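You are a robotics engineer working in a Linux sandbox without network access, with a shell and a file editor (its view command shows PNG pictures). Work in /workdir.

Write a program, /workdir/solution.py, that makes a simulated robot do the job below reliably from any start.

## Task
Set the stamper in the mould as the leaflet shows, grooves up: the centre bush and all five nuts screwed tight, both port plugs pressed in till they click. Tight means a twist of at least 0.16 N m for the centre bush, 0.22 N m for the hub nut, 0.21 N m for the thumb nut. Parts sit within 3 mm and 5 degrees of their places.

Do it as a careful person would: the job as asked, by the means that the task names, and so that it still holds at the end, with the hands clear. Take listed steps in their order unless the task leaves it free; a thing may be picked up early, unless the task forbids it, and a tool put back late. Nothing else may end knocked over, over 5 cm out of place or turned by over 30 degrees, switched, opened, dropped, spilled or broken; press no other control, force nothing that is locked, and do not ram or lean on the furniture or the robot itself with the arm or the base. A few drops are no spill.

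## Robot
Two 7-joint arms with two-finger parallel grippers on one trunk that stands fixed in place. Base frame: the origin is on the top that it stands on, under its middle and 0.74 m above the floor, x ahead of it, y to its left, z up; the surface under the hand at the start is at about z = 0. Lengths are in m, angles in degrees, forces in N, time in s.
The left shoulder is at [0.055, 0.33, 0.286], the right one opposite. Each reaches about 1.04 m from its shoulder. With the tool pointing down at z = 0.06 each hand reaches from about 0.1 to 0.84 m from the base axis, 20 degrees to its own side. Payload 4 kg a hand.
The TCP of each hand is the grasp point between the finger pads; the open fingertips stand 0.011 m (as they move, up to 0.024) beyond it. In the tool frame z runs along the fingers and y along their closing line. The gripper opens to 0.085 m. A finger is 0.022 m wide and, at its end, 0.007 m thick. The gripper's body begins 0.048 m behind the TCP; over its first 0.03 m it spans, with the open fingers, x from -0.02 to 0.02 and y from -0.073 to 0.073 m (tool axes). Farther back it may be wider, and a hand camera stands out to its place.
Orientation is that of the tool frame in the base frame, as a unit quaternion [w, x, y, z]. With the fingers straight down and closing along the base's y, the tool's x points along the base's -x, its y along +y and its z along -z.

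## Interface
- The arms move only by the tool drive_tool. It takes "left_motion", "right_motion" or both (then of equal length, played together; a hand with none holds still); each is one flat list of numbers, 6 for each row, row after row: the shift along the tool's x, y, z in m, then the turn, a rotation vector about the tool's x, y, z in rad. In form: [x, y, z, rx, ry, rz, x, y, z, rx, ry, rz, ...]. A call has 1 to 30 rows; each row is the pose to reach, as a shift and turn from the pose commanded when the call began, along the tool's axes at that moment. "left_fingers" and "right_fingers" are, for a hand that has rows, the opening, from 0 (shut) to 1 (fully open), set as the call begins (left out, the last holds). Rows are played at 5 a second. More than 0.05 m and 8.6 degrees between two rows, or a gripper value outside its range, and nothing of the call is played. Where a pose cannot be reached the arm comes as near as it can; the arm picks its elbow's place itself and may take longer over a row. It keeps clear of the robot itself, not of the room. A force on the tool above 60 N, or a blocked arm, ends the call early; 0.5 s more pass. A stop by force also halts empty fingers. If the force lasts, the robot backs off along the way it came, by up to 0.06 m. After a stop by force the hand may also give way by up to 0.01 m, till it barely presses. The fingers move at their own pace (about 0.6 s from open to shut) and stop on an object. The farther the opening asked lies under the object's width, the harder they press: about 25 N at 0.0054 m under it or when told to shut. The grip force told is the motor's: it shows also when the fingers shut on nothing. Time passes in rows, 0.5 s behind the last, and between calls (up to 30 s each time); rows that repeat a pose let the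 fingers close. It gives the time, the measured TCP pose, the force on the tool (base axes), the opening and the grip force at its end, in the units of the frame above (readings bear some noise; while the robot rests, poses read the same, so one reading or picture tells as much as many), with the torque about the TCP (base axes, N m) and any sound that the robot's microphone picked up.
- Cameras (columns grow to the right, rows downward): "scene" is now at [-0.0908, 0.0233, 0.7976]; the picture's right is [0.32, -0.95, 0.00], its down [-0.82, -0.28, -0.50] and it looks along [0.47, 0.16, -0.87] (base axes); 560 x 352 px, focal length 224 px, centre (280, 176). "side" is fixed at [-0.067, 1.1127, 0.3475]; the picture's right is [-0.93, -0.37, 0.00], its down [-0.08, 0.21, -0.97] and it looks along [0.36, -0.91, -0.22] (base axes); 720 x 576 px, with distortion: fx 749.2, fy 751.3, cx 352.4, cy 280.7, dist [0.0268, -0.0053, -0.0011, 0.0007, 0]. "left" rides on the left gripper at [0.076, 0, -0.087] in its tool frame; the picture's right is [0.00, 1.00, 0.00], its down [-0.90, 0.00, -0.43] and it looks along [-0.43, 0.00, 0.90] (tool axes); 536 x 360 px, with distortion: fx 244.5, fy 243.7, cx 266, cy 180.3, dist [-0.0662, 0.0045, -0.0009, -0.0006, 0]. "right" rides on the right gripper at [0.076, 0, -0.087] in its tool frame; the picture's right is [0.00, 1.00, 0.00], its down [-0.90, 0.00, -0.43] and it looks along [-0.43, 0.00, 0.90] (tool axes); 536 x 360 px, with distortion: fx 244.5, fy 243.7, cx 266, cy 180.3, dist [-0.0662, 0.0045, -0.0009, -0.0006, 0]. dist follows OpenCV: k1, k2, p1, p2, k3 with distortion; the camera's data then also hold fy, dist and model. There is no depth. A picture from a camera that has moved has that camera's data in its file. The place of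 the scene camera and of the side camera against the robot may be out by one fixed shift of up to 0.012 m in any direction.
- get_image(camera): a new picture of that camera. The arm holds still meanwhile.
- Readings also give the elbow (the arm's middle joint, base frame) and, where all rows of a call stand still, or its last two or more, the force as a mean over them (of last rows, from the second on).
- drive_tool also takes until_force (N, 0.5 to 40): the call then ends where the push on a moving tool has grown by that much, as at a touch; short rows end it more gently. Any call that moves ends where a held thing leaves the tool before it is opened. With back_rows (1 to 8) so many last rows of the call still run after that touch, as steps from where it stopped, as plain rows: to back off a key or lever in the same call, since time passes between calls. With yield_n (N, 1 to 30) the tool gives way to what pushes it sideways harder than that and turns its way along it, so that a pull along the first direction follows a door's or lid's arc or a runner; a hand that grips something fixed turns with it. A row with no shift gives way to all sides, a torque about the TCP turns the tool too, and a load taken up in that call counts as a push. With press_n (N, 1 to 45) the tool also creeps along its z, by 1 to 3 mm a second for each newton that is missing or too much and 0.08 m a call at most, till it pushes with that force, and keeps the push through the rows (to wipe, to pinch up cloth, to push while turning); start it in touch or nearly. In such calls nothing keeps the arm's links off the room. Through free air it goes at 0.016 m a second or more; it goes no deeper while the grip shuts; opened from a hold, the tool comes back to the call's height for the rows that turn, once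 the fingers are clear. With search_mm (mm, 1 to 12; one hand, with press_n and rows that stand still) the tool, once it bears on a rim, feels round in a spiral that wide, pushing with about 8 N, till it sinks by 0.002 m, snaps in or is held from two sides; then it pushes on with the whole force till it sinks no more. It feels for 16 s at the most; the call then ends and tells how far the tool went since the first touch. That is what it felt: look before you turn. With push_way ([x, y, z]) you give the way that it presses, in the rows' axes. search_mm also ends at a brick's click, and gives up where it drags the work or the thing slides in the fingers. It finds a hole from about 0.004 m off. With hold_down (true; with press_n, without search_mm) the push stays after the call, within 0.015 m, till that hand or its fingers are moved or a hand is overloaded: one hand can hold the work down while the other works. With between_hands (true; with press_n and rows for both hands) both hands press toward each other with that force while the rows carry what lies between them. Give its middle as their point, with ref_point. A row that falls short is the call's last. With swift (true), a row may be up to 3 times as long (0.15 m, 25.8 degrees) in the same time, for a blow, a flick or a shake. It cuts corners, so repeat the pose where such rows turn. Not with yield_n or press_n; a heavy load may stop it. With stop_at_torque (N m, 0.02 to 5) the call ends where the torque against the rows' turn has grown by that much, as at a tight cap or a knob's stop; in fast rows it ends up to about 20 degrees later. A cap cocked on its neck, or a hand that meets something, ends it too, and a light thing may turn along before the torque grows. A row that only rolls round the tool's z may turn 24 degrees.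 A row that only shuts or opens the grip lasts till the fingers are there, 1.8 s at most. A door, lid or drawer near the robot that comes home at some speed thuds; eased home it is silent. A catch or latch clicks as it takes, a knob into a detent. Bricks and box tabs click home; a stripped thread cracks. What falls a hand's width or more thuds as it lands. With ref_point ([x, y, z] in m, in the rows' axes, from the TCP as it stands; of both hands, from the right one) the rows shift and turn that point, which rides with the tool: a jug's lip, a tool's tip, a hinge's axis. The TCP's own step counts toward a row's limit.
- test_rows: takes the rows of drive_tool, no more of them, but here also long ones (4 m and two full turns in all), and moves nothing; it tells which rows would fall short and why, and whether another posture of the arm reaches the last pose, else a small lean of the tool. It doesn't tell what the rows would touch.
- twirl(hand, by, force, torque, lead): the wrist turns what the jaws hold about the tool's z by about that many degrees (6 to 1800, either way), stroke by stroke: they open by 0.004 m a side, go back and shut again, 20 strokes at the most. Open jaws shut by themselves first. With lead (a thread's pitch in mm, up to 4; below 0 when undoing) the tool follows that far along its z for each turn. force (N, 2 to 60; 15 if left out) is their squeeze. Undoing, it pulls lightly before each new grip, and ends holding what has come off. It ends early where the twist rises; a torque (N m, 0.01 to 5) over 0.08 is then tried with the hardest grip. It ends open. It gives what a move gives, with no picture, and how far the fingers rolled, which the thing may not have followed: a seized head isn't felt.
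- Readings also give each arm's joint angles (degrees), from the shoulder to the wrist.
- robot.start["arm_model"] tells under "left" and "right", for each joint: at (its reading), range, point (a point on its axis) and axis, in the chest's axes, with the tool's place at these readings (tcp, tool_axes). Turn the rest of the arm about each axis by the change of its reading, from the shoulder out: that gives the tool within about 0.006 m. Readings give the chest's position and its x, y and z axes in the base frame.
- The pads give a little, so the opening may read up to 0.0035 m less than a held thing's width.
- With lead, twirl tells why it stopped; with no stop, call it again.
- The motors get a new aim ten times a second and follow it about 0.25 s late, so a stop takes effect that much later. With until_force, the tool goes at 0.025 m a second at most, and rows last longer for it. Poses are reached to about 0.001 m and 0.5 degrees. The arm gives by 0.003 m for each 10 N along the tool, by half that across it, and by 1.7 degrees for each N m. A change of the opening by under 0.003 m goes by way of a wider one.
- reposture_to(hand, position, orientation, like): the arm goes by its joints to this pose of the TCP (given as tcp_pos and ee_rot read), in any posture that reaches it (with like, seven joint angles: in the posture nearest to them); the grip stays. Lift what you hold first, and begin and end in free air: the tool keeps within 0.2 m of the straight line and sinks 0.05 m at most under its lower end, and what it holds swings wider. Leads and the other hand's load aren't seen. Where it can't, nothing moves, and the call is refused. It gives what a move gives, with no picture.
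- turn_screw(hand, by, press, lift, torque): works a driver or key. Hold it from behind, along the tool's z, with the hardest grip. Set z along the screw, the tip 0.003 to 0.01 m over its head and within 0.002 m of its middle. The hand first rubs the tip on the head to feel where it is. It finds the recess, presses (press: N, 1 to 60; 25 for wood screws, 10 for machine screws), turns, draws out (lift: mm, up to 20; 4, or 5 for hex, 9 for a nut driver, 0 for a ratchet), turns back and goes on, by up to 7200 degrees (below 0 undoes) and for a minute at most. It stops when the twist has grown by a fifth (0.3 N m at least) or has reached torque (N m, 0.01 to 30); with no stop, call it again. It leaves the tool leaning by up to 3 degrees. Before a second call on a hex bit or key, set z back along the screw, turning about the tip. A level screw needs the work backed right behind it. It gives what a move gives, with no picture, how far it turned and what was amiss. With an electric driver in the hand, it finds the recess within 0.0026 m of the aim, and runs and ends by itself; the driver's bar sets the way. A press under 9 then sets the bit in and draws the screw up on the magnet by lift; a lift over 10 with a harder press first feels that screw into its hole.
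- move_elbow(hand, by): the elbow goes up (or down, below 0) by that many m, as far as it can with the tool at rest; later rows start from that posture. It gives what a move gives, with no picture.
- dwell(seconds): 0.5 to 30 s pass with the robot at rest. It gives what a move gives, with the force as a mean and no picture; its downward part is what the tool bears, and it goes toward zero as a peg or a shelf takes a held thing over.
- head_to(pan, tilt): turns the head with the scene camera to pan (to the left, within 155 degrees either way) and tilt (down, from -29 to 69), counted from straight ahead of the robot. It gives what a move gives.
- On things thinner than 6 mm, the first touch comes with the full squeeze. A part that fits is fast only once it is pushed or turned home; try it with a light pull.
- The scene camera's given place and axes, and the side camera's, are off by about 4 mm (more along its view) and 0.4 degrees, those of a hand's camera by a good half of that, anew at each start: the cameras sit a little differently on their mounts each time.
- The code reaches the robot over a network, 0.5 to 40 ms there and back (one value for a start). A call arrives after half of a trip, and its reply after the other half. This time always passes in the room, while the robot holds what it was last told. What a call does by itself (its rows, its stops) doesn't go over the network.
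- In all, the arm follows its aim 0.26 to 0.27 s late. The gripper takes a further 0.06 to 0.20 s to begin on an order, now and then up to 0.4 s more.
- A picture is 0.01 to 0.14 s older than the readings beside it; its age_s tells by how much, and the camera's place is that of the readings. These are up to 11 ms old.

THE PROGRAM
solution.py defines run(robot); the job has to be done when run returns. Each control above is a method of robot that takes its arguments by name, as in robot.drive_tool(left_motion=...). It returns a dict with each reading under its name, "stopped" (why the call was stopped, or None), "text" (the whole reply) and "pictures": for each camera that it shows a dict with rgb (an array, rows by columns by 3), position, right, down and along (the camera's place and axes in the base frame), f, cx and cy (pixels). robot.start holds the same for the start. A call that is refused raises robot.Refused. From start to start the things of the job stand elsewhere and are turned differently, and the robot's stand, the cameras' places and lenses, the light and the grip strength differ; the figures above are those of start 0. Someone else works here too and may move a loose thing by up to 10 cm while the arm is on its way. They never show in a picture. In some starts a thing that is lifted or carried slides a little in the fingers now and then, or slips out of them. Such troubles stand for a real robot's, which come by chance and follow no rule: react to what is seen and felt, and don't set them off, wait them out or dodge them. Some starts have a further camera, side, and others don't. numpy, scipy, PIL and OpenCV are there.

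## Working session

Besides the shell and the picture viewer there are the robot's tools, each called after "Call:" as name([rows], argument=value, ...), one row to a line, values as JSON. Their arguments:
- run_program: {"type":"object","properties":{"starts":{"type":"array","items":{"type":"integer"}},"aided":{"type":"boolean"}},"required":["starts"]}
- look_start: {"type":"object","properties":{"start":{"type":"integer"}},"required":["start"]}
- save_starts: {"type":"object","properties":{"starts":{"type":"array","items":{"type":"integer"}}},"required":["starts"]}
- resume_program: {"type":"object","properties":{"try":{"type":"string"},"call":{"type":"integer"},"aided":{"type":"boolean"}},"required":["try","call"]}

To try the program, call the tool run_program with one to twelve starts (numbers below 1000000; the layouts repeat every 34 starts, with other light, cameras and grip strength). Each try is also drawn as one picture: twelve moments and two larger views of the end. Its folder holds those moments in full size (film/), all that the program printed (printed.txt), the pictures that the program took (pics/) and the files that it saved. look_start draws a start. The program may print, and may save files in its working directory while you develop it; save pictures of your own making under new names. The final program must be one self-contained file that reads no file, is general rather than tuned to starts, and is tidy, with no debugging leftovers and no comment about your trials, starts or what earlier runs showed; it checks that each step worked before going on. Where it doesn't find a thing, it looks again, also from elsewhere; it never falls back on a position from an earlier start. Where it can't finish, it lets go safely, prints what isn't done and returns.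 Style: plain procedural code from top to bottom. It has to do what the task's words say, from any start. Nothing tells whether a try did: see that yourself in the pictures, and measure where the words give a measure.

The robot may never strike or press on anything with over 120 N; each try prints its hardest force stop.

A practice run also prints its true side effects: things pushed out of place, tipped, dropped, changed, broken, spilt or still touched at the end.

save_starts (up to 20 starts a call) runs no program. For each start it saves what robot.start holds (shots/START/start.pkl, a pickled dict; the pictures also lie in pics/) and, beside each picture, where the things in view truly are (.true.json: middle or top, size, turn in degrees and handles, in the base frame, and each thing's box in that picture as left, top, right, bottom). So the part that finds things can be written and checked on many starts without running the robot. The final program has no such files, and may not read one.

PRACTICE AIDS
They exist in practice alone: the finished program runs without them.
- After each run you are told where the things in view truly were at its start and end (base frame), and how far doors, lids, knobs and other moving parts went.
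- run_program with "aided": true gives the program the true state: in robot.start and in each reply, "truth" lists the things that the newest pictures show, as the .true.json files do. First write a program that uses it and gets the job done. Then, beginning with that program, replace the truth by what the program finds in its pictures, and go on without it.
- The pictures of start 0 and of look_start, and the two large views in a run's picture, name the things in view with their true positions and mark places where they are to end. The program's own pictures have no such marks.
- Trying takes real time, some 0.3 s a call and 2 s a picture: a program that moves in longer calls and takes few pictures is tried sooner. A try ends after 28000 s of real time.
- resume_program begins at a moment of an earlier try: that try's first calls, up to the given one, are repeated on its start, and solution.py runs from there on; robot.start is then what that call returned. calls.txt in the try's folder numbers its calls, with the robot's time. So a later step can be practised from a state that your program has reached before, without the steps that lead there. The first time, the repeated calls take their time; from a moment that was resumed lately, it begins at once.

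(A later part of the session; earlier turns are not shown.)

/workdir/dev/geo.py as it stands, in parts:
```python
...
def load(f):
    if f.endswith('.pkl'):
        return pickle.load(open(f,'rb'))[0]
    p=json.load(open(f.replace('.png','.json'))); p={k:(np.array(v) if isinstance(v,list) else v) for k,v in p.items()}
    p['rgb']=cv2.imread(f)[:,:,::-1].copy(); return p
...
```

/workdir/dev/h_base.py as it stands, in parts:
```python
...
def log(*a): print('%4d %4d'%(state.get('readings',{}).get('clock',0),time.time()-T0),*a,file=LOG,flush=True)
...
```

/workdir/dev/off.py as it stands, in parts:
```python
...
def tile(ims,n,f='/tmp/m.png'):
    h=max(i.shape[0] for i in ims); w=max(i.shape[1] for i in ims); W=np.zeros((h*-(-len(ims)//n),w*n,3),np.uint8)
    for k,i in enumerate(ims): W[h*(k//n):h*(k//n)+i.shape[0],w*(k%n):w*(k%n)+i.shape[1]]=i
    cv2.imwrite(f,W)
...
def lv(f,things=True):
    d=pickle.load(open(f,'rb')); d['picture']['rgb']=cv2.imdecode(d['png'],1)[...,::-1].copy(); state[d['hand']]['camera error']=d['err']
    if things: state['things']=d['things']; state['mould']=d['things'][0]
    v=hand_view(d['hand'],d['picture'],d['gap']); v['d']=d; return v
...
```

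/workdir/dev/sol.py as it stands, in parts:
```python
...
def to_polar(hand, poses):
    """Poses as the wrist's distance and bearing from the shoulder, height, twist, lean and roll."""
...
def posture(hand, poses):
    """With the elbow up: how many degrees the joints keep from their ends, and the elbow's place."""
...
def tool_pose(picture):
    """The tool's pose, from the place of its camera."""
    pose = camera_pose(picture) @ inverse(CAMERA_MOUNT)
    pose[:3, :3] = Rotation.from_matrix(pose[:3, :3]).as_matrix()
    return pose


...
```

Call:
run_program(starts=[5,11], aided=true)

```text
start 5: the program ran to its end; ended at 486 s after 798 calls; force stops 0; side effects: none; picture: runs/017_start5/film.png
truly, at the start (base frame, m): guide pillar middle [0.28, 0.499, 0.053], turned 82.0 degrees; guide pillar middle [0.272, 0.44, 0.053], turned 82.0 degrees; nickel stamper middle [0.471, 0.432, 0.051], turned 93.0 degrees; centre pin middle [0.264, 0.381, 0.042], turned 82.0 degrees; clamp ring middle [0.448, -0.21, 0.031], turned -87.0 degrees; spacer sleeve middle [0.224, 0.457, 0.042], turned 82.0 degrees; spacer sleeve middle [0.217, 0.407, 0.042], turned 82.0 degrees; spacer sleeve middle [0.21, 0.358, 0.042], turned 82.0 degrees; spacer sleeve middle [0.203, 0.308, 0.042], turned 82.0 degrees; centre bush middle [0.256, 0.311, 0.053], turned 82.0 degrees; hub nut middle [0.241, -0.361, 0.033], turned 58.0 degrees; thumb nut middle [0.232, -0.151, 0.034], turned 93.0 degrees; thumb nut middle [0.235, -0.201, 0.034], turned 93.0 degrees; thumb nut middle [0.237, -0.251, 0.034], turned 93.0 degrees; thumb nut middle [0.24, -0.301, 0.034], turned 93.0 degrees; red port plug middle [0.189, -0.154, 0.017], turned -129.0 degrees
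truly, at the end (base frame, m): guide pillar middle [0.28, 0.499, 0.053], turned 82.0 degrees; guide pillar middle [0.272, 0.44, 0.053], turned 82.0 degrees; nickel stamper middle [0.359, 0.079, 0.065], turned 2.0 degrees; centre pin middle [0.359, 0.08, 0.066], turned 37.0 degrees; clamp ring middle [0.448, -0.21, 0.031], turned -87.0 degrees; spacer sleeve middle [0.224, 0.457, 0.042], turned 82.0 degrees; spacer sleeve middle [0.217, 0.407, 0.042], turned 82.0 degrees; spacer sleeve middle [0.21, 0.358, 0.042], turned 82.0 degrees; spacer sleeve middle [0.203, 0.308, 0.042], turned 82.0 degrees; centre bush middle [0.359, 0.08, 0.056], turned -131.0 degrees; hub nut middle [0.241, -0.361, 0.033], turned 58.0 degrees; thumb nut middle [0.232, -0.151, 0.034], turned 93.0 degrees; thumb nut middle [0.235, -0.201, 0.034], turned 93.0 degrees; thumb nut middle [0.237, -0.251, 0.034], turned 93.0 degrees; thumb nut middle [0.24, -0.301, 0.034], turned 93.0 degrees; red port plug middle [0.189, -0.154, 0.017], turned -129.0 degrees

start 11: the program ran to its end; ended at 514 s after 552 calls; force stops 1, the hardest at 60 N; side effects: none; picture: runs/017_start11/film.png
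truly, at the start (base frame, m): guide pillar middle [0.24, 0.207, 0.053], turned 65.0 degrees; guide pillar middle [0.214, 0.153, 0.053], turned 65.0 degrees; nickel stamper middle [0.455, 0.136, 0.051], turned 87.0 degrees; centre pin middle [0.188, 0.098, 0.042], turned 65.0 degrees; clamp ring middle [0.449, -0.48, 0.031], turned -90.0 degrees; spacer sleeve middle [0.173, 0.183, 0.042], turned 65.0 degrees; spacer sleeve middle [0.151, 0.138, 0.042], turned 65.0 degrees; spacer sleeve middle [0.13, 0.093, 0.042], turned 65.0 degrees; spacer sleeve middle [0.108, 0.048, 0.042], turned 65.0 degrees; centre bush middle [0.19, 0.235, 0.053], turned -72.0 degrees; hub nut middle [0.292, -0.464, 0.033], turned 93.0 degrees; thumb nut middle [0.237, -0.416, 0.034], turned 93.0 degrees; thumb nut middle [0.24, -0.466, 0.034], turned 93.0 degrees; thumb nut middle [0.242, -0.516, 0.034], turned 93.0 degrees; thumb nut middle [0.245, -0.566, 0.034], turned 93.0 degrees; red port plug middle [0.169, -0.339, 0.017], turned -154.0 degrees
truly, at the end (base frame, m): guide pillar middle [0.24, 0.207, 0.053], turned 65.0 degrees; guide pillar middle [0.214, 0.153, 0.053], turned 65.0 degrees; nickel stamper middle [0.359, -0.17, 0.065], turned 77.0 degrees; centre pin middle [0.188, 0.098, 0.042], turned 65.0 degrees; clamp ring middle [0.449, -0.48, 0.031], turned -90.0 degrees; spacer sleeve middle [0.173, 0.183, 0.042], turned 65.0 degrees; spacer sleeve middle [0.151, 0.138, 0.042], turned 65.0 degrees; spacer sleeve middle [0.13, 0.093, 0.042], turned 65.0 degrees; spacer sleeve middle [0.108, 0.048, 0.042], turned 65.0 degrees; centre bush middle [0.359, -0.17, 0.055], turned -91.0 degrees; hub nut middle [0.359, -0.17, 0.079], turned -24.0 degrees; thumb nut middle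 [0.237, -0.416, 0.034], turned 93.0 degrees; thumb nut middle [0.24, -0.466, 0.034], turned 93.0 degrees; thumb nut middle [0.242, -0.516, 0.034], turned 93.0 degrees; thumb nut middle [0.245, -0.566, 0.034], turned 93.0 degrees; red port plug middle [0.169, -0.339, 0.017], turned -154.0 degrees
```

```bash
cd /workdir; cut -c1-220 runs/017_start5/log.txt; echo; cut -c1-220 runs/017_start11/log.txt | head -30
```

```text
  53   37  find_mould -> [359.5  80.4   0. ] tilt 0.0 yaw 0.1
  98   69  scan -> 17 views
  98  104  find_trays -> ['[242.4 403.9   0. ] tilt 0.0 yaw 81.9', '[ 263.2 -248.9    0. ] tilt 0.0 yaw 93.2']
  98  115  sweep_part -> ring #67 c=[ 448.2 -209.8   30.8] tilt 0/0 err=[ 0.2  0.2 -0.2] 1.06/0/0 1.06/0/0 1.06/0/0 1.06/0/0 1.06/0/0
  98  119  sweep_part -> stamper #67 c=[471.5 432.5  50.9] tilt 0/0 err=[ 0.5  0.5 -0.1] 0.98/0/0 0.98/0/0 0.98/0/0 0.97/0/0 0.42/4/438
  98  128  sweep_part -> bush #67 c=[256.4 311.   53.1] tilt 1/0 err=[0.4 0.  0.1] 0.88/1/0 0.88/1/0 0.64/175/2 0.60/179/2 0.43/95/13
  98  156  sweep_part -> hub nut #67 c=[ 241.3 -360.3   32.6] tilt 1/0 err=[ 0.3  0.7 -0.4] 0.97/1/0 0.97/179/0 0.59/84/435 0.58/96/439 0.48/86/707
  98  159  sweep_part -> red plug #67 c=[ 190.  -154.2   17. ] tilt 2/0 err=[ 1.  -0.2  0. ] 0.92/2/0 0.83/178/1 0.55/92/23 0.44/85/25 0.43/82/408
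  98  162  sweep_part -> blue plug #67 c=[ 181.8 -228.2   16.6] tilt 1 0.95/1/0 0.93/0/0 0.73/179/1 0.73/179/1 0.55/88/19
  98  162 ===== bush (0, 0)
 131  178  reach_for -> left [-12.    0.1 -28.   -8.6  -0.1]
 131  178   pick_up #70 0.91 c=[256.4 311.5  53.1] tilt 1/0 err=[0.4 0.5 0.1] 
 137  183   measure_grip #74 0.92 c=[256.6 311.9  84.2] tilt 0/0 err=[0.6 0.9 0.2] d=[-0.5  0.  -0.1] 0.1deg
 137  183  pick_up -> True p=[259.1 309.2 114.3] F=[ 0.  -0.1 -2. ] M=[0. 1. 1.] gap=22.6 g=43.1
 139  186   measure_grip #77 0.89 c=[360.9  81.2  99.2] tilt 0/0 err=[0.9 0.2 1.2] d=[ 0.5 -0.  -1. ] 0.0deg
 141  191    ! #79 stopped in row 13 (left hand): TOUCH
 144  191 let_go foot=33.6 p=[360.4  76.7  89.6] F=[ 0.3 -0.4 -3. ] M=[2. 0. 0.] gap=22.1 g=42.8
 147  192  put -> True
 147  193   glance #82 0.84 c=[359.6  79.5  61.2] tilt 1/0 err=[ 0.6 -0.5  1.2] 
 151  247    ! #87 fingers rolled: 900.0 | strokes: 6
 212  250    ! #89 left OOR: row 12 (row 12: joint 6, 7 at its end (1 is at the shoulder); short by 0.001 m and 6.0 degrees)
 218  252  screw_tight -> None
 218  252 seek bush
 218  252    ! #93 left OOR: row 1
 220  254    ! #97 left OOR: row 1
 222  254    test: ['row 1, 2, 3, 4, 5, 6, 7 (row 1: joint 6, 7 at its end (1 is at the shoulder); short by 0.001 m and 6.0 degrees; another posture of']
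 222  255    test: ['row 1, 2, 3, 4, 5, 6 (row 1: joint 6, 7 at its end (1 is at the shoulder); short by 0.001 m and 6.0 degrees; another posture of th']
 222  255    ! #100 left OOR: row 1
 223  255    test: ['row 1, 2, 3, 4, 5, 6, 7 (row 1: joint 6, 7 at its end (1 is at the shoulder); short by 0.025 m and 10.0 degrees; another posture o']
 223  255    test: ['row 1, 2, 3, 4, 5, 6 (row 1: joint 6, 7 at its end (1 is at the shoulder); short by 0.025 m and 10.0 degrees; another posture of t']
 223  256    ! #103 left OOR: row 1
 223  256    test: ['row 1, 2, 3, 4, 5, 6, 7, 8, 9 (row 1: joint 6, 7 at its end (1 is at the shoulder); short by 0.074 m and 1.0 degrees; another post']
 223  256    test: ['row 1, 2, 3, 4, 5, 6, 7, 8 (row 1: joint 6, 7 at its end (1 is at the shoulder); short by 0.074 m and 1.0 degrees; another posture']
 223  257    ! #106 left OOR: row 1
 224  257    test: ['row 1, 2, 3, 4, 5, 6, 7, 8, 9 (row 1: joint 6, 7 at its end (1 is at the shoulder); short by 0.001 m and 6.0 degrees; another post']
 224  257    test: ['row 1, 2, 3, 4, 5, 6, 7, 8 (row 1: joint 6, 7 at its end (1 is at the shoulder); short by 0.001 m and 6.0 degrees; another posture']
 224  258    ! #109 left OOR: row 1
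 225  258    test: ['row 1, 2, 3, 4, 5, 6, 7, 8, 9 (row 1: joint 6, 7 at its end (1 is at the shoulder); short by 0.026 m and 10.0 degrees; another pos']
 225  258    test: ['row 1, 2, 3, 4, 5, 6, 7, 8 (row 1: joint 6, 7 at its end (1 is at the shoulder); short by 0.026 m and 10.0 degrees; another postur']
 225  258    ! #112 left OOR: row 1
 226  258    test: ['row 1, 2, 3, 4, 5, 6, 7, 8, 9, 10, 11 (row 1: joint 6, 7 at its end (1 is at the shoulder); short by 0.073 m and 1.0 degrees; anot']
 226  259    test: ['row 1, 2, 3, 4, 5, 6, 7, 8, 9, 10 (row 1: joint 6, 7 at its end (1 is at the shoulder); short by 0.073 m and 1.0 degrees; another ']
 226  259    ! #115 left OOR: row 1
 227  260    test: ['row 1, 2, 3, 4, 5, 6, 7, 8, 9 (row 1: joint 6, 7 at its end (1 is at the shoulder); short by 0.002 m and 6.0 degrees; another post']
 227  260    test: ['row 1, 2, 3, 4, 5, 6, 7, 8, 9 (row 1: joint 6, 7 at its end (1 is at the shoulder); short by 0.002 m and 6.0 degrees; another post']
 227  260    ! #118 left OOR: row 1
 228  261    test: ['row 1, 2, 3, 4, 5, 6, 7, 8, 9 (row 1: joint 6, 7 at its end (1 is at the shoulder); short by 0.026 m and 10.0 degrees; another pos']
 228  261    test: ['row 1, 2, 3, 4, 5, 6, 7, 8, 9 (row 1: joint 6, 7 at its end (1 is at the shoulder); short by 0.026 m and 10.0 degrees; another pos']
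 228  262    ! #121 left OOR: row 1
 229  262    test: ['row 1, 2, 3, 4, 5, 6, 7, 8, 9 (row 1: joint 6, 7 at its end (1 is at the shoulder); short by 0.074 m and 1.0 degrees; another post']
 229  262    test: ['row 1, 2, 3, 4, 5, 6, 7, 8, 9 (row 1: joint 6, 7 at its end (1 is at the shoulder); short by 0.074 m and 1.0 degrees; another post']
 229  263    ! #124 left OOR: row 1
 229  263    test: ['row 2, 3, 4, 5, 6, 7, 8, 9 (row 2: joint 6, 7 at its end (1 is at the shoulder); short by 0.011 m and 22.0 degrees; another postur']
 229  264    test: ['row 2, 3, 4, 5, 6, 7, 8, 9 (row 2: joint 6, 7 at its end (1 is at the shoulder); short by 0.011 m and 22.0 degrees; another postur']
 229  264    ! #127 left OOR: row 1
 230  264    test: ['row 1, 2, 3, 4, 5, 6, 7, 8, 9 (row 1: joint 6, 7 at its end (1 is at the shoulder); short by 0.026 m and 10.0 degrees; another pos']
 230  265    test: ['row 1, 2, 3, 4, 5, 6, 7, 8, 9 (row 1: joint 6, 7 at its end (1 is at the shoulder); short by 0.026 m and 10.0 degrees; another pos']
 230  265    ! #130 left OOR: row 1
 231  266    test: ['row 1, 2, 3, 4, 5, 6, 7, 8 (row 1: joint 6, 7 at its end (1 is at the shoulder); short by 0.034 m and 1.0 degrees; another posture']
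 231  266    test: ['row 1, 2, 3, 4, 5, 6, 7, 8 (row 1: joint 6, 7 at its end (1 is at the shoulder); short by 0.034 m and 1.0 degrees; another posture']
 231  267    ! #133 left OOR: row 1
 232  267    test: ['row 1, 2, 3, 4, 5 (row 1: joint 6, 7 at its end (1 is at the shoulder); short by 0.024 m and 15.0 degrees; another posture of the ']
 232  267    test: ['row 1, 2, 3, 4 (row 1: joint 6, 7 at its end (1 is at the shoulder); short by 0.024 m and 15.0 degrees; another posture of the arm']
 232  267    ! #136 left OOR: row 1
 233  267    test: ['row 2, 3, 4, 5, 6, 7 (row 2: joint 6, 7 at its end (1 is at the shoulder); short by 0.016 m and 16.0 degrees; another posture of t']
 233  268    test: ['row 2, 3, 4, 5, 6 (row 2: joint 6, 7 at its end (1 is at the shoulder); short by 0.016 m and 16.0 degrees; another posture of the ']
 233  268    ! #139 left OOR: row 1
 234  268    test: ['row 1, 2, 3, 4, 5, 6, 7 (row 1: joint 6, 7 at its end (1 is at the shoulder); short by 0.034 m and 0.0 degrees; another posture of']
 234  268    test: ['row 1, 2, 3, 4, 5, 6 (row 1: joint 6, 7 at its end (1 is at the shoulder); short by 0.034 m and 0.0 degrees; another posture of th']
 234  269    ! #142 left OOR: row 1
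 235  269    test: ['row 2, 3, 4, 5, 6, 7, 8, 9 (row 2: joint 6, 7 at its end (1 is at the shoulder); short by 0.094 m and 2.0 degrees; another posture']
 235  269    test: ['row 3, 4, 5, 6, 7, 8, 9 (row 3: joint 6, 7 at its end (1 is at the shoulder); short by 0.122 m and 3.0 degrees; another posture of']
 235  270    test: ['row 1, 2, 3, 4, 5, 6, 7, 8, 9, 10, 11, 12 (row 1: joint 6, 7 at its end (1 is at the shoulder); short by 0.05 m and 5.0 degrees; a']
 235  270    ! #146 left OOR: row 3 (row 3: joint 6, 7 at its end (1 is at the shoulder); short by 0.009 m and 0.0 degrees)
 236  271    ! #148 left OOR: row 1
 237  271    test: ['row 1, 2, 3, 4, 5, 6, 7, 8, 9 (row 1: joint 6, 7 at its end (1 is at the shoulder); short by 0.017 m and 0.0 degrees; another post']
 237  272    test: ['row 3, 4, 5, 6, 7, 8, 9 (row 3: joint 6, 7 at its end (1 is at the shoulder); short by 0.127 m and 3.0 degrees; another posture of']
 237  272    test: ['row 1, 2, 3, 4, 5, 6, 7, 8, 9, 10, 11, 12 (row 1: joint 6, 7 at its end (1 is at the shoulder); short by 0.097 m and 10.0 degrees;']
 237  273    ! #152 left OOR: row 2 (row 2: joint 6, 7 at its end (1 is at the shoulder); short by 0.017 m and 0.0 degrees)
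 238  273    ! #154 left OOR: row 1
 238  274    test: ['row 1, 2, 3, 4, 5, 6, 7, 8, 9 (row 1: joint 6, 7 at its end (1 is at the shoulder); short by 0.017 m and 0.0 degrees; another post']
 238  274    test: ['row 3, 4, 5, 6, 7, 8, 9 (row 3: joint 6, 7 at its end (1 is at the shoulder); short by 0.128 m and 3.0 degrees; another posture of']
 238  274    test: ['row 1, 2, 3, 4, 5, 6, 7, 8, 9, 10, 11, 12 (row 1: joint 6, 7 at its end (1 is at the shoulder); short by 0.097 m and 10.0 degrees;']
 238  275    ! #158 left OOR: row 2 (row 2: joint 6, 7 at its end (1 is at the shoulder); short by 0.016 m and 0.0 degrees)
 239  275 FAILED the left arm cannot be moved out of the way
 239  275 ===== stamper (0, 0)
 239  276    ! #160 left OOR: row 1
 240  276    test: ['row 1, 2, 3, 4, 5, 6, 7, 8, 9, 10, 11, 12 (row 1: joint 6, 7 at its end (1 is at the shoulder); short by 0.035 m and 3.0 degrees; ']
 240  276    test: ['row 1, 2, 3, 4 (row 1: joint 6, 7 at its end (1 is at the shoulder); short by 0.035 m and 3.0 degrees; another posture of the arm ']
 240  276    ! #163 left OOR: row 1
 241  277    test: ['row 2, 3, 4, 5, 6, 7, 8, 9, 10, 11, 12 (row 2: joint 6, 7 at its end (1 is at the shoulder); short by 0.101 m and 8.0 degrees; ano']
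 241  277    test: ['row 2, 3, 4 (row 2: joint 6, 7 at its end (1 is at the shoulder); short by 0.101 m and 8.0 degrees; another posture of the arm rea']
 241  277    ! #166 left OOR: row 1
 242  277    test: ['row 1, 2, 3, 4, 5, 6, 7, 8, 9, 10, 11, 12, 13, 14, 15, 16 (row 1: joint 6, 7 at its end (1 is at the shoulder); short by 0.019 m a']
 242  278    test: ['row 1, 2, 3, 4, 5, 6, 7, 8 (row 1: joint 6, 7 at its end (1 is at the shoulder); short by 0.019 m and 1.0 degrees; another posture']
 242  278    ! #169 left OOR: row 1
 243  278    test: ['row 1, 2, 3, 4, 5, 6, 7, 8, 9, 10, 11, 12 (row 1: joint 6, 7 at its end (1 is at the shoulder); short by 0.088 m and 5.0 degrees; ']
 243  278    test: ['row 1, 2, 3, 4 (row 1: joint 6, 7 at its end (1 is at the shoulder); short by 0.088 m and 5.0 degrees; another posture of the arm ']
 243  279    ! #172 left OOR: row 1
 244  279    test: ['row 2, 3, 4, 5, 6, 7, 8, 9, 10, 11, 12 (row 2: joint 6, 7 at its end (1 is at the shoulder); short by 0.12 m and 3.0 degrees; anot']
 244  279    test: ['row 2, 3, 4 (row 2: joint 6, 7 at its end (1 is at the shoulder); short by 0.12 m and 3.0 degrees; another posture of the arm reac']
 244  279    ! #175 left OOR: row 1
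 245  280    test: ['row 1, 2, 3, 4, 5, 6, 7, 8, 9, 10, 11, 12, 13, 14, 15, 16 (row 1: joint 6, 7 at its end (1 is at the shoulder); short by 0.019 m a']
 245  280    test: ['row 1, 2, 3, 4, 5, 6, 7, 8 (row 1: joint 6, 7 at its end (1 is at the shoulder); short by 0.019 m and 1.0 degrees; another posture']
 245  280    ! #178 left OOR: row 1
 246  280    test: ['row 1, 2, 3, 4, 5, 6, 7, 8, 9, 10, 11, 12 (row 1: joint 6, 7 at its end (1 is at the shoulder); short by 0.097 m and 4.0 degrees; ']
 246  281    test: ['row 1, 2, 3, 4 (row 1: joint 6, 7 at its end (1 is at the shoulder); short by 0.097 m and 4.0 degrees; another posture of the arm ']
 246  281    ! #181 left OOR: row 1
 246  281    test: ['row 1, 2, 3, 4, 5, 6, 7, 8, 9, 10, 11, 12 (row 1: joint 6, 7 at its end (1 is at the shoulder); short by 0.047 m and 5.0 degrees; ']
 246  282    test: ['row 1, 2, 3, 4 (row 1: joint 6, 7 at its end (1 is at the shoulder); short by 0.047 m and 5.0 degrees; another posture of the arm ']
 246  282    ! #184 left OOR: row 1
 247  282    test: ['row 1, 2, 3, 4, 5, 6, 7, 8, 9, 10, 11, 12, 13, 14, 15, 16 (row 1: joint 6, 7 at its end (1 is at the shoulder); short by 0.019 m a']
 247  283    test: ['row 1, 2, 3, 4, 5, 6, 7, 8 (row 1: joint 6, 7 at its end (1 is at the shoulder); short by 0.019 m and 1.0 degrees; another posture']
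 247  283    ! #187 left OOR: row 1
 248  283    test: ['row 1, 2, 3, 4, 5, 6, 7, 8, 9, 10, 11, 12 (row 1: joint 6, 7 at its end (1 is at the shoulder); short by 0.064 m and 8.0 degrees; ']
 248  283    test: ['row 1, 2, 3, 4 (row 1: joint 6, 7 at its end (1 is at the shoulder); short by 0.064 m and 8.0 degrees; another posture of the arm ']
 248  284    ! #190 left OOR: row 1
 249  284    test: ['row 2, 3, 4, 5, 6, 7, 8, 9, 10, 11, 12, 13, 14 (row 2: joint 6, 7 at its end (1 is at the shoulder); short by 0.097 m and 1.0 degr']
 249  284    test: ['row 2, 3, 4, 5, 6 (row 2: joint 6, 7 at its end (1 is at the shoulder); short by 0.097 m and 1.0 degrees; another posture of the a']
 249  285    ! #193 left OOR: row 1
 250  285    test: ['row 1, 2, 3, 4, 5, 6, 7, 8, 9, 10, 11, 12, 13, 14, 15, 16 (row 1: joint 6, 7 at its end (1 is at the shoulder); short by 0.105 m a']
 250  285    test: ['row 1, 2, 3, 4, 5, 6, 7, 8 (row 1: joint 6, 7 at its end (1 is at the shoulder); short by 0.105 m and 7.0 degrees; another posture']
 250  286    ! #196 left OOR: row 1
 251  286    test: ['row 1, 2, 3, 4, 5, 6, 7, 8, 9, 10, 11, 12 (row 1: joint 6, 7 at its end (1 is at the shoulder); short by 0.097 m and 18.0 degrees;']
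 251  286    test: ['row 1, 2, 3, 4 (row 1: joint 6, 7 at its end (1 is at the shoulder); short by 0.097 m and 18.0 degrees; another posture of the arm']
 251  287    ! #199 left OOR: row 1
 252  287    test: ['row 2, 3, 4, 5, 6, 7, 8, 9, 10, 11, 12, 13, 14, 15 (row 2: joint 6, 7 at its end (1 is at the shoulder); short by 0.093 m and 0.0 ']
 252  287    test: ['row 2, 3, 4, 5, 6, 7 (row 2: joint 6, 7 at its end (1 is at the shoulder); short by 0.093 m and 0.0 degrees; another posture of th']
 252  288    ! #202 left OOR: row 1
 252  288    test: ['row 1, 2, 3, 4, 5, 6, 7, 8, 9, 10, 11, 12, 13, 14, 15, 16, 17, 18 (row 1: joint 6, 7 at its end (1 is at the shoulder); short by 0']
 252  288    test: ['row 1, 2, 3, 4, 5, 6, 7, 8, 9, 10 (row 1: joint 6, 7 at its end (1 is at the shoulder); short by 0.019 m and 1.0 degrees; another ']
 252  289    ! #205 left OOR: row 1
 253  289    test: ['row 10, 11, 12 (row 10: joint 6, 7 at its end (1 is at the shoulder); short by 0.041 m and 11.0 degrees; another posture of the ar']
 253  290    ! #208 left OOR: row 1
 254  290    test: ['row 1, 2, 3, 4, 5, 6, 7, 8, 9, 10, 11, 12 (row 1: joint 6, 7 at its end (1 is at the shoulder); short by 0.038 m and 12.0 degrees;']
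 254  290    test: ['row 1, 2, 3, 4, 5, 6 (row 1: joint 6, 7 at its end (1 is at the shoulder); short by 0.038 m and 12.0 degrees; another posture of t']
 254  291    ! #211 left OOR: row 1
 255  291    test: ['row 1, 2, 3, 4, 5, 6, 7, 8, 9, 10, 11, 12, 13, 14 (row 1: joint 6, 7 at its end (1 is at the shoulder); short by 0.057 m and 6.0 d']
< truncated lines 140-606 >
... 7 at its end (1 is at the shoulder); short by 0.03 m and 17.0 degrees; another posture of']
 456  551    ! #699 left OOR: row 1
 457  551    test: ['row 1, 2, 3, 4, 5, 6, 7, 8, 9, 10, 11, 12, 13, 14, 15, 16, 17, 18 (row 1: joint 6, 7 at its end (1 is at the shoulder); short by 0']
 457  552    test: ['row 1, 2, 3, 4, 5, 6, 7, 8, 9, 10 (row 1: joint 6, 7 at its end (1 is at the shoulder); short by 0.087 m and 7.0 degrees; another ']
 457  552    ! #702 left OOR: row 1
 457  552    test: ['row 13, 14, 15, 16 (row 13: joint 6, 7 at its end (1 is at the shoulder); short by 0.05 m and 15.0 degrees; another posture of the']
 457  553    ! #705 left OOR: row 1
 458  553    test: ['row 3, 4, 5, 6, 7, 8, 9, 10, 11, 12, 13, 14 (row 3: joint 6, 7 at its end (1 is at the shoulder); short by 0.033 m and 1.0 degrees']
 458  554    test: ['row 3, 4, 5, 6 (row 3: joint 6, 7 at its end (1 is at the shoulder); short by 0.033 m and 1.0 degrees; another posture of the arm ']
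 458  554    ! #708 left OOR: row 1
 459  555    test: ['row 3, 4, 5, 6, 7, 8, 9, 10, 11, 12, 13, 14, 15 (row 3: joint 6, 7 at its end (1 is at the shoulder); short by 0.05 m and 2.0 degr']
 459  555    test: ['row 3, 4, 5, 6, 7 (row 3: joint 6, 7 at its end (1 is at the shoulder); short by 0.05 m and 2.0 degrees; another posture of the ar']
 459  556    ! #711 left OOR: row 1
 460  557    test: ['row 1, 2, 3, 4, 5, 6, 7, 8, 9, 10, 11, 12, 13, 14, 15, 16, 17 (row 1: joint 6, 7 at its end (1 is at the shoulder); short by 0.085']
 460  557    test: ['row 1, 2, 3, 4, 5, 6, 7, 8, 9 (row 1: joint 6, 7 at its end (1 is at the shoulder); short by 0.085 m and 9.0 degrees; another post']
 460  558    ! #714 left OOR: row 1
 461  559    test: ['row 9, 10, 11, 12, 13, 14, 15 (row 9: joint 6, 7 at its end (1 is at the shoulder); short by 0.072 m and 32.0 degrees; another pos']
 461  559    ! #717 left OOR: row 1
 462  559    test: ['row 1, 2, 3, 4, 5, 6, 7, 8, 9, 10, 11, 12, 13, 14 (row 1: joint 6, 7 at its end (1 is at the shoulder); short by 0.068 m and 19.0 ']
 462  560    test: ['row 1, 2, 3, 4, 5, 6 (row 1: joint 6, 7 at its end (1 is at the shoulder); short by 0.068 m and 19.0 degrees; another posture of t']
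 462  560    ! #720 left OOR: row 1
 463  561    test: ['row 2, 3, 4, 5, 6, 7, 8, 9, 10, 11, 12, 13, 14, 15, 16, 17, 18 (row 2: joint 6, 7 at its end (1 is at the shoulder); short by 0.02']
 463  561    test: ['row 2, 3, 4, 5, 6, 7, 8, 9, 10 (row 2: joint 6, 7 at its end (1 is at the shoulder); short by 0.027 m and 9.0 degrees; another pos']
 463  561    ! #723 left OOR: row 1
 464  562    test: ['row 1, 2, 3, 4, 5, 6, 7, 8, 9, 10, 11, 12, 13, 14, 15, 16, 17, 18, 19, 20 (row 1: joint 6, 7 at its end (1 is at the shoulder); sh']
 464  562    test: ['row 1, 2, 3, 4, 5, 6, 7, 8, 9, 10, 11, 12 (row 1: joint 6, 7 at its end (1 is at the shoulder); short by 0.045 m and 4.0 degrees; ']
 464  563    ! #726 left OOR: row 1
 464  564    test: ['row 9, 10, 11, 12, 13, 14, 15, 16 (row 9: joint 6, 7 at its end (1 is at the shoulder); short by 0.007 m and 4.0 degrees; another ']
 464  564    ! #729 left OOR: row 1
 465  565    test: ['row 1, 2, 3, 4, 5, 6, 7, 8, 9, 10, 11, 12, 13 (row 1: joint 6, 7 at its end (1 is at the shoulder); short by 0.099 m and 17.0 degr']
 465  565    test: ['row 1, 2, 3, 4, 5 (row 1: joint 6, 7 at its end (1 is at the shoulder); short by 0.099 m and 17.0 degrees; another posture of the ']
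 465  566    ! #732 left OOR: row 1
 466  566    test: ['row 3, 4, 5, 6, 7, 8, 9, 10, 11, 12, 13, 14, 15, 16, 17 (row 3: joint 6, 7 at its end (1 is at the shoulder); short by 0.03 m and ']
 466  566    test: ['row 3, 4, 5, 6, 7, 8, 9 (row 3: joint 6, 7 at its end (1 is at the shoulder); short by 0.03 m and 17.0 degrees; another posture of']
 466  567    ! #735 left OOR: row 1
 467  567    test: ['row 1, 2, 3, 4, 5, 6, 7, 8, 9, 10, 11, 12, 13, 14, 15, 16, 17, 18 (row 1: joint 6, 7 at its end (1 is at the shoulder); short by 0']
 467  568    test: ['row 1, 2, 3, 4, 5, 6, 7, 8, 9, 10 (row 1: joint 6, 7 at its end (1 is at the shoulder); short by 0.087 m and 7.0 degrees; another ']
 467  569    ! #738 left OOR: row 1
 468  569    test: ['row 1, 2, 3, 4, 5, 6, 7, 8, 9, 10, 11 (row 1: joint 6, 7 at its end (1 is at the shoulder); short by 0.058 m and 12.0 degrees; ano']
 468  569    test: ['row 1, 2, 3, 4, 5, 6, 7, 8 (row 1: joint 6, 7 at its end (1 is at the shoulder); short by 0.058 m and 12.0 degrees; another postur']
 468  570    ! #741 left OOR: row 1
 469  571    test: ['row 2, 3, 4, 5, 6, 7, 8 (row 2: joint 6, 7 at its end (1 is at the shoulder); short by 0.024 m and 1.0 degrees; another posture of']
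 469  571    test: ['row 2, 3, 4, 5, 6, 7, 8 (row 2: joint 6, 7 at its end (1 is at the shoulder); short by 0.024 m and 1.0 degrees; another posture of']
 469  572    ! #744 left OOR: row 1
 470  573    test: ['row 1, 2, 3, 4, 5, 6, 7, 8, 9 (row 1: joint 6, 7 at its end (1 is at the shoulder); short by 0.086 m and 9.0 degrees; another post']
 470  573    test: ['row 1, 2, 3, 4, 5, 6, 7, 8, 9 (row 1: joint 6, 7 at its end (1 is at the shoulder); short by 0.086 m and 9.0 degrees; another post']
 470  574    ! #747 left OOR: row 1
 470  575    test: ['row 1, 2, 3, 4, 5, 6, 7, 8, 9, 10, 11, 12, 13, 14 (row 1: joint 6, 7 at its end (1 is at the shoulder); short by 0.016 m and 3.0 d']
 470  575    test: ['row 1, 2, 3, 4, 5, 6 (row 1: joint 6, 7 at its end (1 is at the shoulder); short by 0.016 m and 3.0 degrees; another posture of th']
 470  576    ! #750 left OOR: row 1
 471  576    test: ['row 3, 4, 5, 6, 7, 8, 9, 10, 11, 12, 13, 14, 15, 16, 17, 18 (row 3: joint 6, 7 at its end (1 is at the shoulder); short by 0.032 m']
 471  577    test: ['row 3, 4, 5, 6, 7, 8, 9, 10 (row 3: joint 6, 7 at its end (1 is at the shoulder); short by 0.032 m and 18.0 degrees; another postu']
 471  577    ! #753 left OOR: row 1
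 472  578    test: ['row 2, 3, 4, 5, 6, 7, 8, 9, 10, 11, 12, 13, 14, 15, 16, 17, 18, 19, 20 (row 2: joint 6, 7 at its end (1 is at the shoulder); short']
 472  578    test: ['row 2, 3, 4, 5, 6, 7, 8, 9, 10, 11, 12 (row 2: joint 6, 7 at its end (1 is at the shoulder); short by 0.13 m and 10.0 degrees; ano']
 472  579    ! #756 left OOR: row 1
 473  580    test: ['row 1, 2, 3, 4, 5, 6, 7, 8, 9, 10, 11, 12, 13 (row 1: joint 6, 7 at its end (1 is at the shoulder); short by 0.068 m and 19.0 degr']
 473  580    test: ['row 1, 2, 3, 4, 5, 6 (row 1: joint 6, 7 at its end (1 is at the shoulder); short by 0.068 m and 19.0 degrees; another posture of t']
 473  580    ! #759 left OOR: row 1
 474  581    test: ['row 2, 3, 4, 5, 6, 7, 8, 9, 10, 11, 12, 13, 14, 15, 16, 17 (row 2: joint 6, 7 at its end (1 is at the shoulder); short by 0.027 m ']
 474  581    test: ['row 2, 3, 4, 5, 6, 7, 8, 9, 10 (row 2: joint 6, 7 at its end (1 is at the shoulder); short by 0.027 m and 9.0 degrees; another pos']
 474  582    ! #762 left OOR: row 1
 475  583    test: ['row 1, 2, 3, 4, 5, 6, 7, 8, 9, 10, 11, 12, 13, 14, 15, 16, 17, 18, 19 (row 1: joint 6, 7 at its end (1 is at the shoulder); short ']
 475  583    test: ['row 1, 2, 3, 4, 5, 6, 7, 8, 9, 10, 11, 12 (row 1: joint 6, 7 at its end (1 is at the shoulder); short by 0.045 m and 4.0 degrees; ']
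 475  584    ! #765 left OOR: row 1
 476  585    test: ['row 3, 4, 5, 6, 7, 8, 9, 10, 11, 12, 13, 14 (row 3: joint 6, 7 at its end (1 is at the shoulder); short by 0.033 m and 1.0 degrees']
 476  585    test: ['row 3, 4, 5, 6 (row 3: joint 6, 7 at its end (1 is at the shoulder); short by 0.033 m and 1.0 degrees; another posture of the arm ']
 476  586    ! #768 left OOR: row 1
 477  586    test: ['row 3, 4, 5, 6, 7, 8, 9, 10, 11, 12, 13, 14, 15 (row 3: joint 6, 7 at its end (1 is at the shoulder); short by 0.05 m and 2.0 degr']
 477  587    test: ['row 3, 4, 5, 6, 7 (row 3: joint 6, 7 at its end (1 is at the shoulder); short by 0.05 m and 2.0 degrees; another posture of the ar']
 477  587    ! #771 left OOR: row 1
 477  588    test: ['row 1, 2, 3, 4, 5, 6, 7, 8, 9, 10, 11, 12, 13, 14, 15, 16, 17 (row 1: joint 6, 7 at its end (1 is at the shoulder); short by 0.085']
 477  588    test: ['row 1, 2, 3, 4, 5, 6, 7, 8, 9 (row 1: joint 6, 7 at its end (1 is at the shoulder); short by 0.085 m and 9.0 degrees; another post']
 477  589    ! #774 left OOR: row 1
 478  590    test: ['row 9, 10, 11, 12, 13, 14, 15 (row 9: joint 6, 7 at its end (1 is at the shoulder); short by 0.067 m and 29.0 degrees; another pos']
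 478  590    ! #777 left OOR: row 1
 479  591    test: ['row 5, 6, 7, 8, 9, 10, 11, 12, 13, 14, 15, 16, 17 (row 5: joint 6, 7 at its end (1 is at the shoulder); short by 0.021 m and 2.0 d']
 479  591    test: ['row 5, 6 (row 5: joint 6, 7 at its end (1 is at the shoulder); short by 0.021 m and 2.0 degrees; another posture of the arm reache']
 479  592    ! #780 left OOR: row 1
 480  592    test: ['row 4, 5, 6, 7, 8, 9, 10, 11, 12, 13, 14, 15, 16, 17, 18 (row 4: joint 6, 7 at its end (1 is at the shoulder); short by 0.128 m an']
 480  593    test: ['row 4, 5, 6, 7 (row 4: joint 6, 7 at its end (1 is at the shoulder); short by 0.128 m and 16.0 degrees; another posture of the arm']
 480  594    ! #783 left OOR: row 1
 481  594    test: ['row 1, 2, 3, 4, 5, 6, 7, 8, 9, 10, 11, 12, 13, 14, 15, 16, 17, 18, 19, 20 (row 1: joint 6, 7 at its end (1 is at the shoulder); sh']
 481  594    test: ['row 1, 2, 3, 4, 5, 6, 7, 8, 9 (row 1: joint 6, 7 at its end (1 is at the shoulder); short by 0.074 m and 8.0 degrees; another post']
 481  595    ! #786 left OOR: row 1
 482  595    test: ['row 1, 2, 3, 4, 5, 6, 7, 8, 9, 10, 11, 12, 13, 14 (row 1: joint 6, 7 at its end (1 is at the shoulder); short by 0.016 m and 3.0 d']
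 482  595    test: ['row 1, 2, 3, 4, 5, 6 (row 1: joint 6, 7 at its end (1 is at the shoulder); short by 0.016 m and 3.0 degrees; another posture of th']
 482  596    ! #789 left OOR: row 1
 483  596    test: ['row 3, 4, 5, 6, 7, 8, 9, 10, 11, 12, 13, 14, 15, 16, 17, 18 (row 3: joint 6, 7 at its end (1 is at the shoulder); short by 0.032 m']
 483  597    test: ['row 3, 4, 5, 6, 7, 8, 9, 10 (row 3: joint 6, 7 at its end (1 is at the shoulder); short by 0.032 m and 18.0 degrees; another postu']
 483  597    ! #792 left OOR: row 1
 483  598    test: ['row 2, 3, 4, 5, 6, 7, 8, 9, 10, 11, 12, 13, 14, 15, 16, 17, 18, 19, 20 (row 2: joint 6, 7 at its end (1 is at the shoulder); short']
 483  598    test: ['row 2, 3, 4, 5, 6, 7, 8, 9, 10, 11, 12 (row 2: joint 6, 7 at its end (1 is at the shoulder); short by 0.13 m and 10.0 degrees; ano']
 483  599    ! #795 left OOR: row 1
 484  599    test: ['row 1, 2, 3, 4, 5, 6, 7, 8, 9, 10, 11, 12, 13 (row 1: joint 6, 7 at its end (1 is at the shoulder); short by 0.099 m and 17.0 degr']
 484  599    test: ['row 1, 2, 3, 4, 5 (row 1: joint 6, 7 at its end (1 is at the shoulder); short by 0.099 m and 17.0 degrees; another posture of the ']
 484  600    ! #798 left OOR: row 1
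 485  600 Traceback (most recent call last):
  File "solution.py", line 1593, in run
    try: exp(Spy(robot))
         ~~~^^^^^^^^^^^^
  File "solution.py", line 1496, in run
    install(next_part(kind), place)
    ~~~~~~~^^^^^^^^^^^^^^^^^^^^^^^^
  File "solution.py", line 1586, in install
    try: _install(part,place)
         ~~~~~~~~^^^^^^^^^^^^
  File "solution.py", line 1459, in install
    hand = move(part, like_poses(kind, rest), rim[2, 3] - rest[2, 3])
  File "solution.py", line 1353, in move
    hand, pick = reach_for(part, rests)
                 ~~~~~~~~~^^^^^^^^^^^^^
  File "solution.py", line 1562, in g
    r=f(*a,**k)
  File "solution.py", line 1216, in reach_for
    if carry is not None and travel(hand, hover, open_gap(kind), then=([pick], carry, [place])):
                             ~~~~~~^^^^^^^^^^^^^^^^^^^^^^^^^^^^^^^^^^^^^^^^^^^^^^^^^^^^^^^^^^^^
  File "solution.py", line 542, in travel
    if playable(hand, rows, *then):
       ~~~~~~~~^^^^^^^^^^^^^^^^^^^
  File "solution.py", line 522, in playable
    reply = state['robot'].test_rows(**motion(hand, rows))
  File "solution.py", line 1519, in f
    if t-T0>DEV.get('limit',400): raise TimeoutError('dev limit')
                                  ^^^^^^^^^^^^^^^^^^^^^^^^^^^^^^^
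TimeoutError: dev limit

 485  600 {'get_image': (42, 25), 'test_rows': (459, 162), 'drive_tool': (81, 128), 'move_elbow': (215, 128), 'twirl': (1, 52)}

  60   42  find_mould -> [ 359.4 -169.6    0. ] tilt 0.0 yaw -0.0
 100   74    ! #74 stopped in row 16 (right hand): the force on the tool passed its limit at 60 N (the readings are from after the stop) =M
 114   80  scan -> 20 views
 114  119  find_trays -> ['[174.1 127.9   0. ] tilt 0.0 yaw 64.5', '[ 267.5 -514.1    0. ] tilt 0.0 yaw 92.7']
 114  131  sweep_part -> ring #81 c=[ 449.6 -479.7   30.9] tilt 0/0 err=[ 0.6  0.3 -0.1] 1.04/0/0 1.04/0/0 1.04/0/0 1.04/0/0 1.04/0/0
 114  136  sweep_part -> stamper #81 c=[455.4 136.   50.4] tilt 0/0 err=[ 0.4  0.  -0.6] 0.95/0/0 0.94/0/0 0.94/0/0 0.94/0/0 0.35/3/385
 114  148  sweep_part -> bush #81 c=[190.3 235.5  53.1] tilt 0/0 err=[0.3 0.5 0.1] 0.87/0/0 0.61/175/2 0.45/87/16 0.45/88/16 0.42/91/40
 114  176  sweep_part -> hub nut #81 c=[ 292.4 -463.    33.5] tilt 0/0 err=[0.4 1.  0.5] 0.95/0/0 0.95/1/0 0.94/180/0 0.94/179/0 0.58/98/15
 114  179  sweep_part -> red plug #81 c=[ 168.2 -338.5   16. ] tilt 2/0 err=[-0.8  0.5 -1. ] 0.99/2/0 0.97/1/0 0.76/178/1 0.75/178/1 0.48/93/26
 114  182  sweep_part -> blue plug #81 c=[ 183.2 -443.3   16.9] tilt 1 0.88/1/0 0.85/2/2 0.68/177/2 0.67/177/2 0.59/89/27
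 114  182 ===== bush (0, 0)
 147  199  reach_for -> left [-33.4   0.1   3.4 -16.   -0.3]
 147  200   pick_up #84 0.91 c=[189.8 236.   53.1] tilt 0/0 err=[-0.2  1.   0.1] 
 153  206   measure_grip #88 0.90 c=[189.4 236.5  82.6] tilt 1/0 err=[-0.6  0.5  0.6] d=[ 0. -0.  0.] 0.5deg
 153  206  pick_up -> True p=[193.8 234.  116.2] F=[ 0.6  0.  -3. ] M=[-1. -1. -2.] gap=22.5 g=39.4
 157  210   measure_grip #91 0.95 c=[ 362.2 -169.2  101.7] tilt 0/1 err=[0.2 0.8 0.7] d=[ 0.3 -0.  -0.9] 0.5deg
 159  214    ! #93 stopped in row 14 (left hand): TOUCH
 162  214 let_go foot=33.8 p=[ 362.  -172.4   93.8] F=[-1.  -0.1 -2.4] M=[ 2.  1. -4.] gap=22.5 g=39.0
 165  216  put -> True
 165  217   glance #96 0.85 c=[ 360.2 -169.8   61.2] tilt 1/0 err=[1.2 0.2 1.2] 
 169  274    ! #101 fingers rolled: 900.0 | strokes: 6
 239  298    ! #105 fingers rolled: 165.0 | strokes: 3 | stopped: TORQUE
 259  300  screw_tight -> left
 259  300   glance #109 0.90 c=[ 358.4 -168.9   56.6] tilt 1/0 err=[-0.6  1.1  1.6] 
 259  300 ===== stamper (0, 0)
 262  303  reach_for -> left [ -25.9    0.1 -144.1    0.2    0.3]
 262  304   pick_up #112 0.97 c=[456.2 136.5  50.4] tilt 0/0 err=[ 1.2  0.5 -0.6] 
 268  311   measure_grip #116 0.85 c=[455.8 136.2  81.1] tilt 0/0 err=[0.8 0.2 0.1] d=[-0.2  0.  -0.1] 0.1deg
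 268  311  pick_up -> True p=[456.5 136.1 101. ] F=[-0.3 -0.7 -1.1] M=[ 1.  1. -3.] gap=35.1 g=38.8
 272  316   measure_grip #119 0.75 c=[ 359.9 -170.   110.3] tilt 0/0 err=[0.9 0.  0.3] d=[ 0.1 -0.  -0.3] 0.2deg
```

```bash
cd /workdir
cat > dev/L <<'E'
#!/bin/sh
# usage: dev/L run_start [from-pattern] [max lines]
awk -v p="${2:-.}" '$0~p{f=1} f' /workdir/runs/$1/log.txt | sed -E 's/row [0-9, ]+\(/(/; s/\(1 is at the shoulder\)//; s/  +/ /g; s/\[ /[/g' | awk '/test:|OOR/{if(++n>2)next} !/test:|OOR/{n=0} 1' | cut -c1-${4:-170} | head -${3:-40}
E
chmod +x dev/L; dev/L 017_start11 '===== stamper' 40; grep -n -E '^ *7[1-5]\b' runs/017_start11/calls.txt | cut -c1-200; cat > /tmp/a.py <<'E'
import sys; sys.path.insert(0,'/workdir/dev')
from off import *
for f in sorted(glob.glob('/workdir/runs/017_start11/v00[3-8]*.pkl')):
    v=lv(f); h=v['d']['hand']; print(f[-8:-4],h,v['tool'][:3,3],to_polar(h,v['tool']))
E
python3 /tmp/a.py
```

```text
 259 300 ===== stamper (0, 0)
 262 303 reach_for -> left [-25.9 0.1 -144.1 0.2 0.3]
 262 304 pick_up #112 0.97 c=[456.2 136.5 50.4] tilt 0/0 err=[1.2 0.5 -0.6] 
 268 311 measure_grip #116 0.85 c=[455.8 136.2 81.1] tilt 0/0 err=[0.8 0.2 0.1] d=[-0.2 0. -0.1] 0.1deg
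 268 311 pick_up -> True p=[456.5 136.1 101. ] F=[-0.3 -0.7 -1.1] M=[1. 1. -3.] gap=35.1 g=38.8
 272 316 measure_grip #119 0.75 c=[359.9 -170. 110.3] tilt 0/0 err=[0.9 0. 0.3] d=[0.1 -0. -0.3] 0.2deg
 273 322 ! #121 stopped in (left hand): TOUCH
 277 322 let_go foot=58.3 p=[359.8 -169.5 84.3] F=[-0.2 -0.2 0.1] M=[-8. 1. -3.] gap=34.6 g=38.8
 279 324 put -> True
 279 325 glance #124 0.78 c=[359. -169.4 64.9] tilt 0/0 err=[-0. 0.6 -0.1] 
 279 325 ===== hub nut (0, 0)
 292 334 reach_for -> right [-30.2 0.1 0.2 0.3 0.4]
 292 335 pick_up #130 1.00 c=[292.2 -463.7 33.5] tilt 0/0 err=[0.2 0.3 0.5] 
 298 341 measure_grip #134 0.89 c=[291.2 -463.3 64.8] tilt 0/0 err=[1.2 0.7 0.8] d=[-0.9 -0. 0.1] 0.8deg
 298 341 pick_up -> True p=[289.4 -463.4 81.7] F=[0.2 -0.1 -1.9] M=[-3. -2. 1.] gap=40.0 g=38.8
 301 344 measure_grip #137 0.84 c=[356.8 -167. 103.3] tilt 2/1 err=[-0.2 0. -0.7] d=[-0.6 0. 1.5] 1.7deg
 302 348 ! #139 stopped in (right hand): TOUCH
 304 355 ! #140 the right went: [0.0007, -0.0013, -0.0052] | stopped in (right hand): SANK =M
 307 355 let_go foot=74.8 p=[357.7 -171.7 100.3] F=[0.8 0.5 1.2] M=[1. -3. 0.] gap=39.7 g=37.8
 310 358 put -> True
 310 359 glance #144 0.94 c=[359.4 -170.2 82.5] tilt 0/0 err=[0.4 -0.2 -0.5] 
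 314 409 ! #149 fingers rolled: 900.0 | strokes: 6
 378 412 ! #151 right OOR: (row 15: joint 6, 7 at its end ; short by 0.002 m and 6.0 degrees)
 385 414 screw_tight -> None
 385 414 seek hub nut
 385 414 ! #155 right OOR: row 1
 387 416 ! #159 right OOR: row 1
 407 437 FAILED the right arm cannot be moved out of the way
 407 437 ===== pin (0, 0)
 407 438 ! #222 right OOR: row 1
 409 438 test: ['(row 2: joint 6, 7 at its end ; short by 0.114 m and 15.0 degrees; another posture o']
 439 479 FAILED the right arm cannot be moved out of the way
 439 479 ===== sleeve (82, 82)
 439 480 ! #321 right OOR: row 1
 440 481 test: ['(row 1: joint 6, 7 at its end ; short by 0.054 m and 6.0 degre']
 453 500 FAILED the right arm cannot be moved out of the way
 453 500 ===== sleeve (-82, -82)
 453 501 ! #363 right OOR: row 1
 454 502 test: ['(row 1: joint 6, 7 at its end ; short by 0.063 m and 12.0 degrees; another']
 464 518 FAILED the right arm cannot be moved out of the way
71:71 100.2 s drive_tool
72:72 100.3 s get_image
73:73 100.4 s test_rows
74:74 104.1 s drive_tool
75:75 104.2 s get_image
0032 right [ 0.32 -0.16  0.16] [ 0.31 38.83  0.16 96.01 -4.91 -0.28]
0036 right [ 0.46 -0.65  0.24] [  0.51 -35.47   0.24  95.61  -4.85   0.26]
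0039 right [ 0.33 -0.71  0.22] [  0.47 -70.55   0.22 100.45  24.96   0.13]
0042 right [ 0.18 -0.64  0.24] [  0.32 -65.61   0.24 110.7   -4.88   0.05]
0045 right [ 0.04 -0.73  0.22] [   0.43 -111.24    0.22  111.15   25.07   -0.09]
0048 right [ 0.46 -0.55  0.22] [  0.47 -44.66   0.22 104.53  24.91   0.16]
0051 right [ 0.52 -0.39  0.24] [  0.47 -11.32   0.24 101.54   5.03   0.09]
0054 right [ 0.19 -0.36  0.23] [  0.21 -14.03   0.23  -0.82 -15.04  -0.1 ]
0057 right [ 0.19 -0.04  0.22] [ 0.27 41.82  0.22 78.16 24.85 -0.09]
0060 right [0.5  0.11 0.24] [ 0.62 42.79  0.24 77.15  5.11  0.06]
0063 right [0.41 0.27 0.23] [  0.66  65.89   0.23 113.86 -14.85   0.06]
0066 right [0.32 0.23 0.22] [  0.65  53.68   0.22 111.4   24.93  -0.01]
0069 right [0.23 0.31 0.23] [ 0.65 67.76  0.23 82.35 15.08  0.04]
0072 right [0.5  0.27 0.22] [ 0.67 45.44  0.22 59.75 25.21 -0.01]
0081 left [0.12 0.45 0.23] [  0.21  68.78   0.23   6.38 -15.13  -0.06]
0084 left [0.2  0.23 0.13] [  0.25 -32.76   0.13   3.12 -16.03  -0.41]
0088 left [0.19 0.23 0.12] [  0.25 -33.02   0.12   3.39 -15.98  -0.44]
```

```bash
cd /workdir; ls runs/017_start11/pics | sed -n 40,50p | tr '\n' ' '; cat > /tmp/a.py <<'E'
import sys; sys.path.insert(0,'/workdir/dev')
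from off import *
F=sorted(glob.glob('/workdir/runs/017_start11/pics/*.png'))
for f in F[20:24]:
    p=geo.load(f); h='left' if 'left' in f else 'right'; T=tool_pose(p); print(f[-14:],T[:3,3],to_polar(h,T),posture(h,T[None]))
tile([cv2.imread(f) for f in F[21:23]]+[cv2.imread('/workdir/shots/11/pics/000_scene.png')]+[cv2.imread(f) for f in glob.glob('/workdir/shots/11/pics/000_side.png')],2)
E
python3 /tmp/a.py
```

```text
064_right.png 068_right.json 068_right.png 071_right.json 071_right.png 075_right.json 075_right.png 078_right.json 078_right.png 081_right.json 081_right.png /068_right.png [ 0.19 -0.04  0.22] [ 0.27 41.82  0.22 78.16 24.85 -0.09] (array([15.99]), array([[ 0.08, -0.31,  0.71]]))
/071_right.png [0.5  0.11 0.24] [ 0.62 42.79  0.24 77.15  5.11  0.06] (array([29.56]), array([[ 0.28, -0.12,  0.58]]))
/075_right.png [0.41 0.27 0.23] [  0.66  65.89   0.23 113.86 -14.85   0.06] (array([16.13]), array([[ 0.2 , -0.01,  0.53]]))
/078_right.png [0.32 0.23 0.22] [  0.65  53.68   0.22 111.4   24.93  -0.01] (array([20.29]), array([[ 0.26, -0.06,  0.54]]))
```

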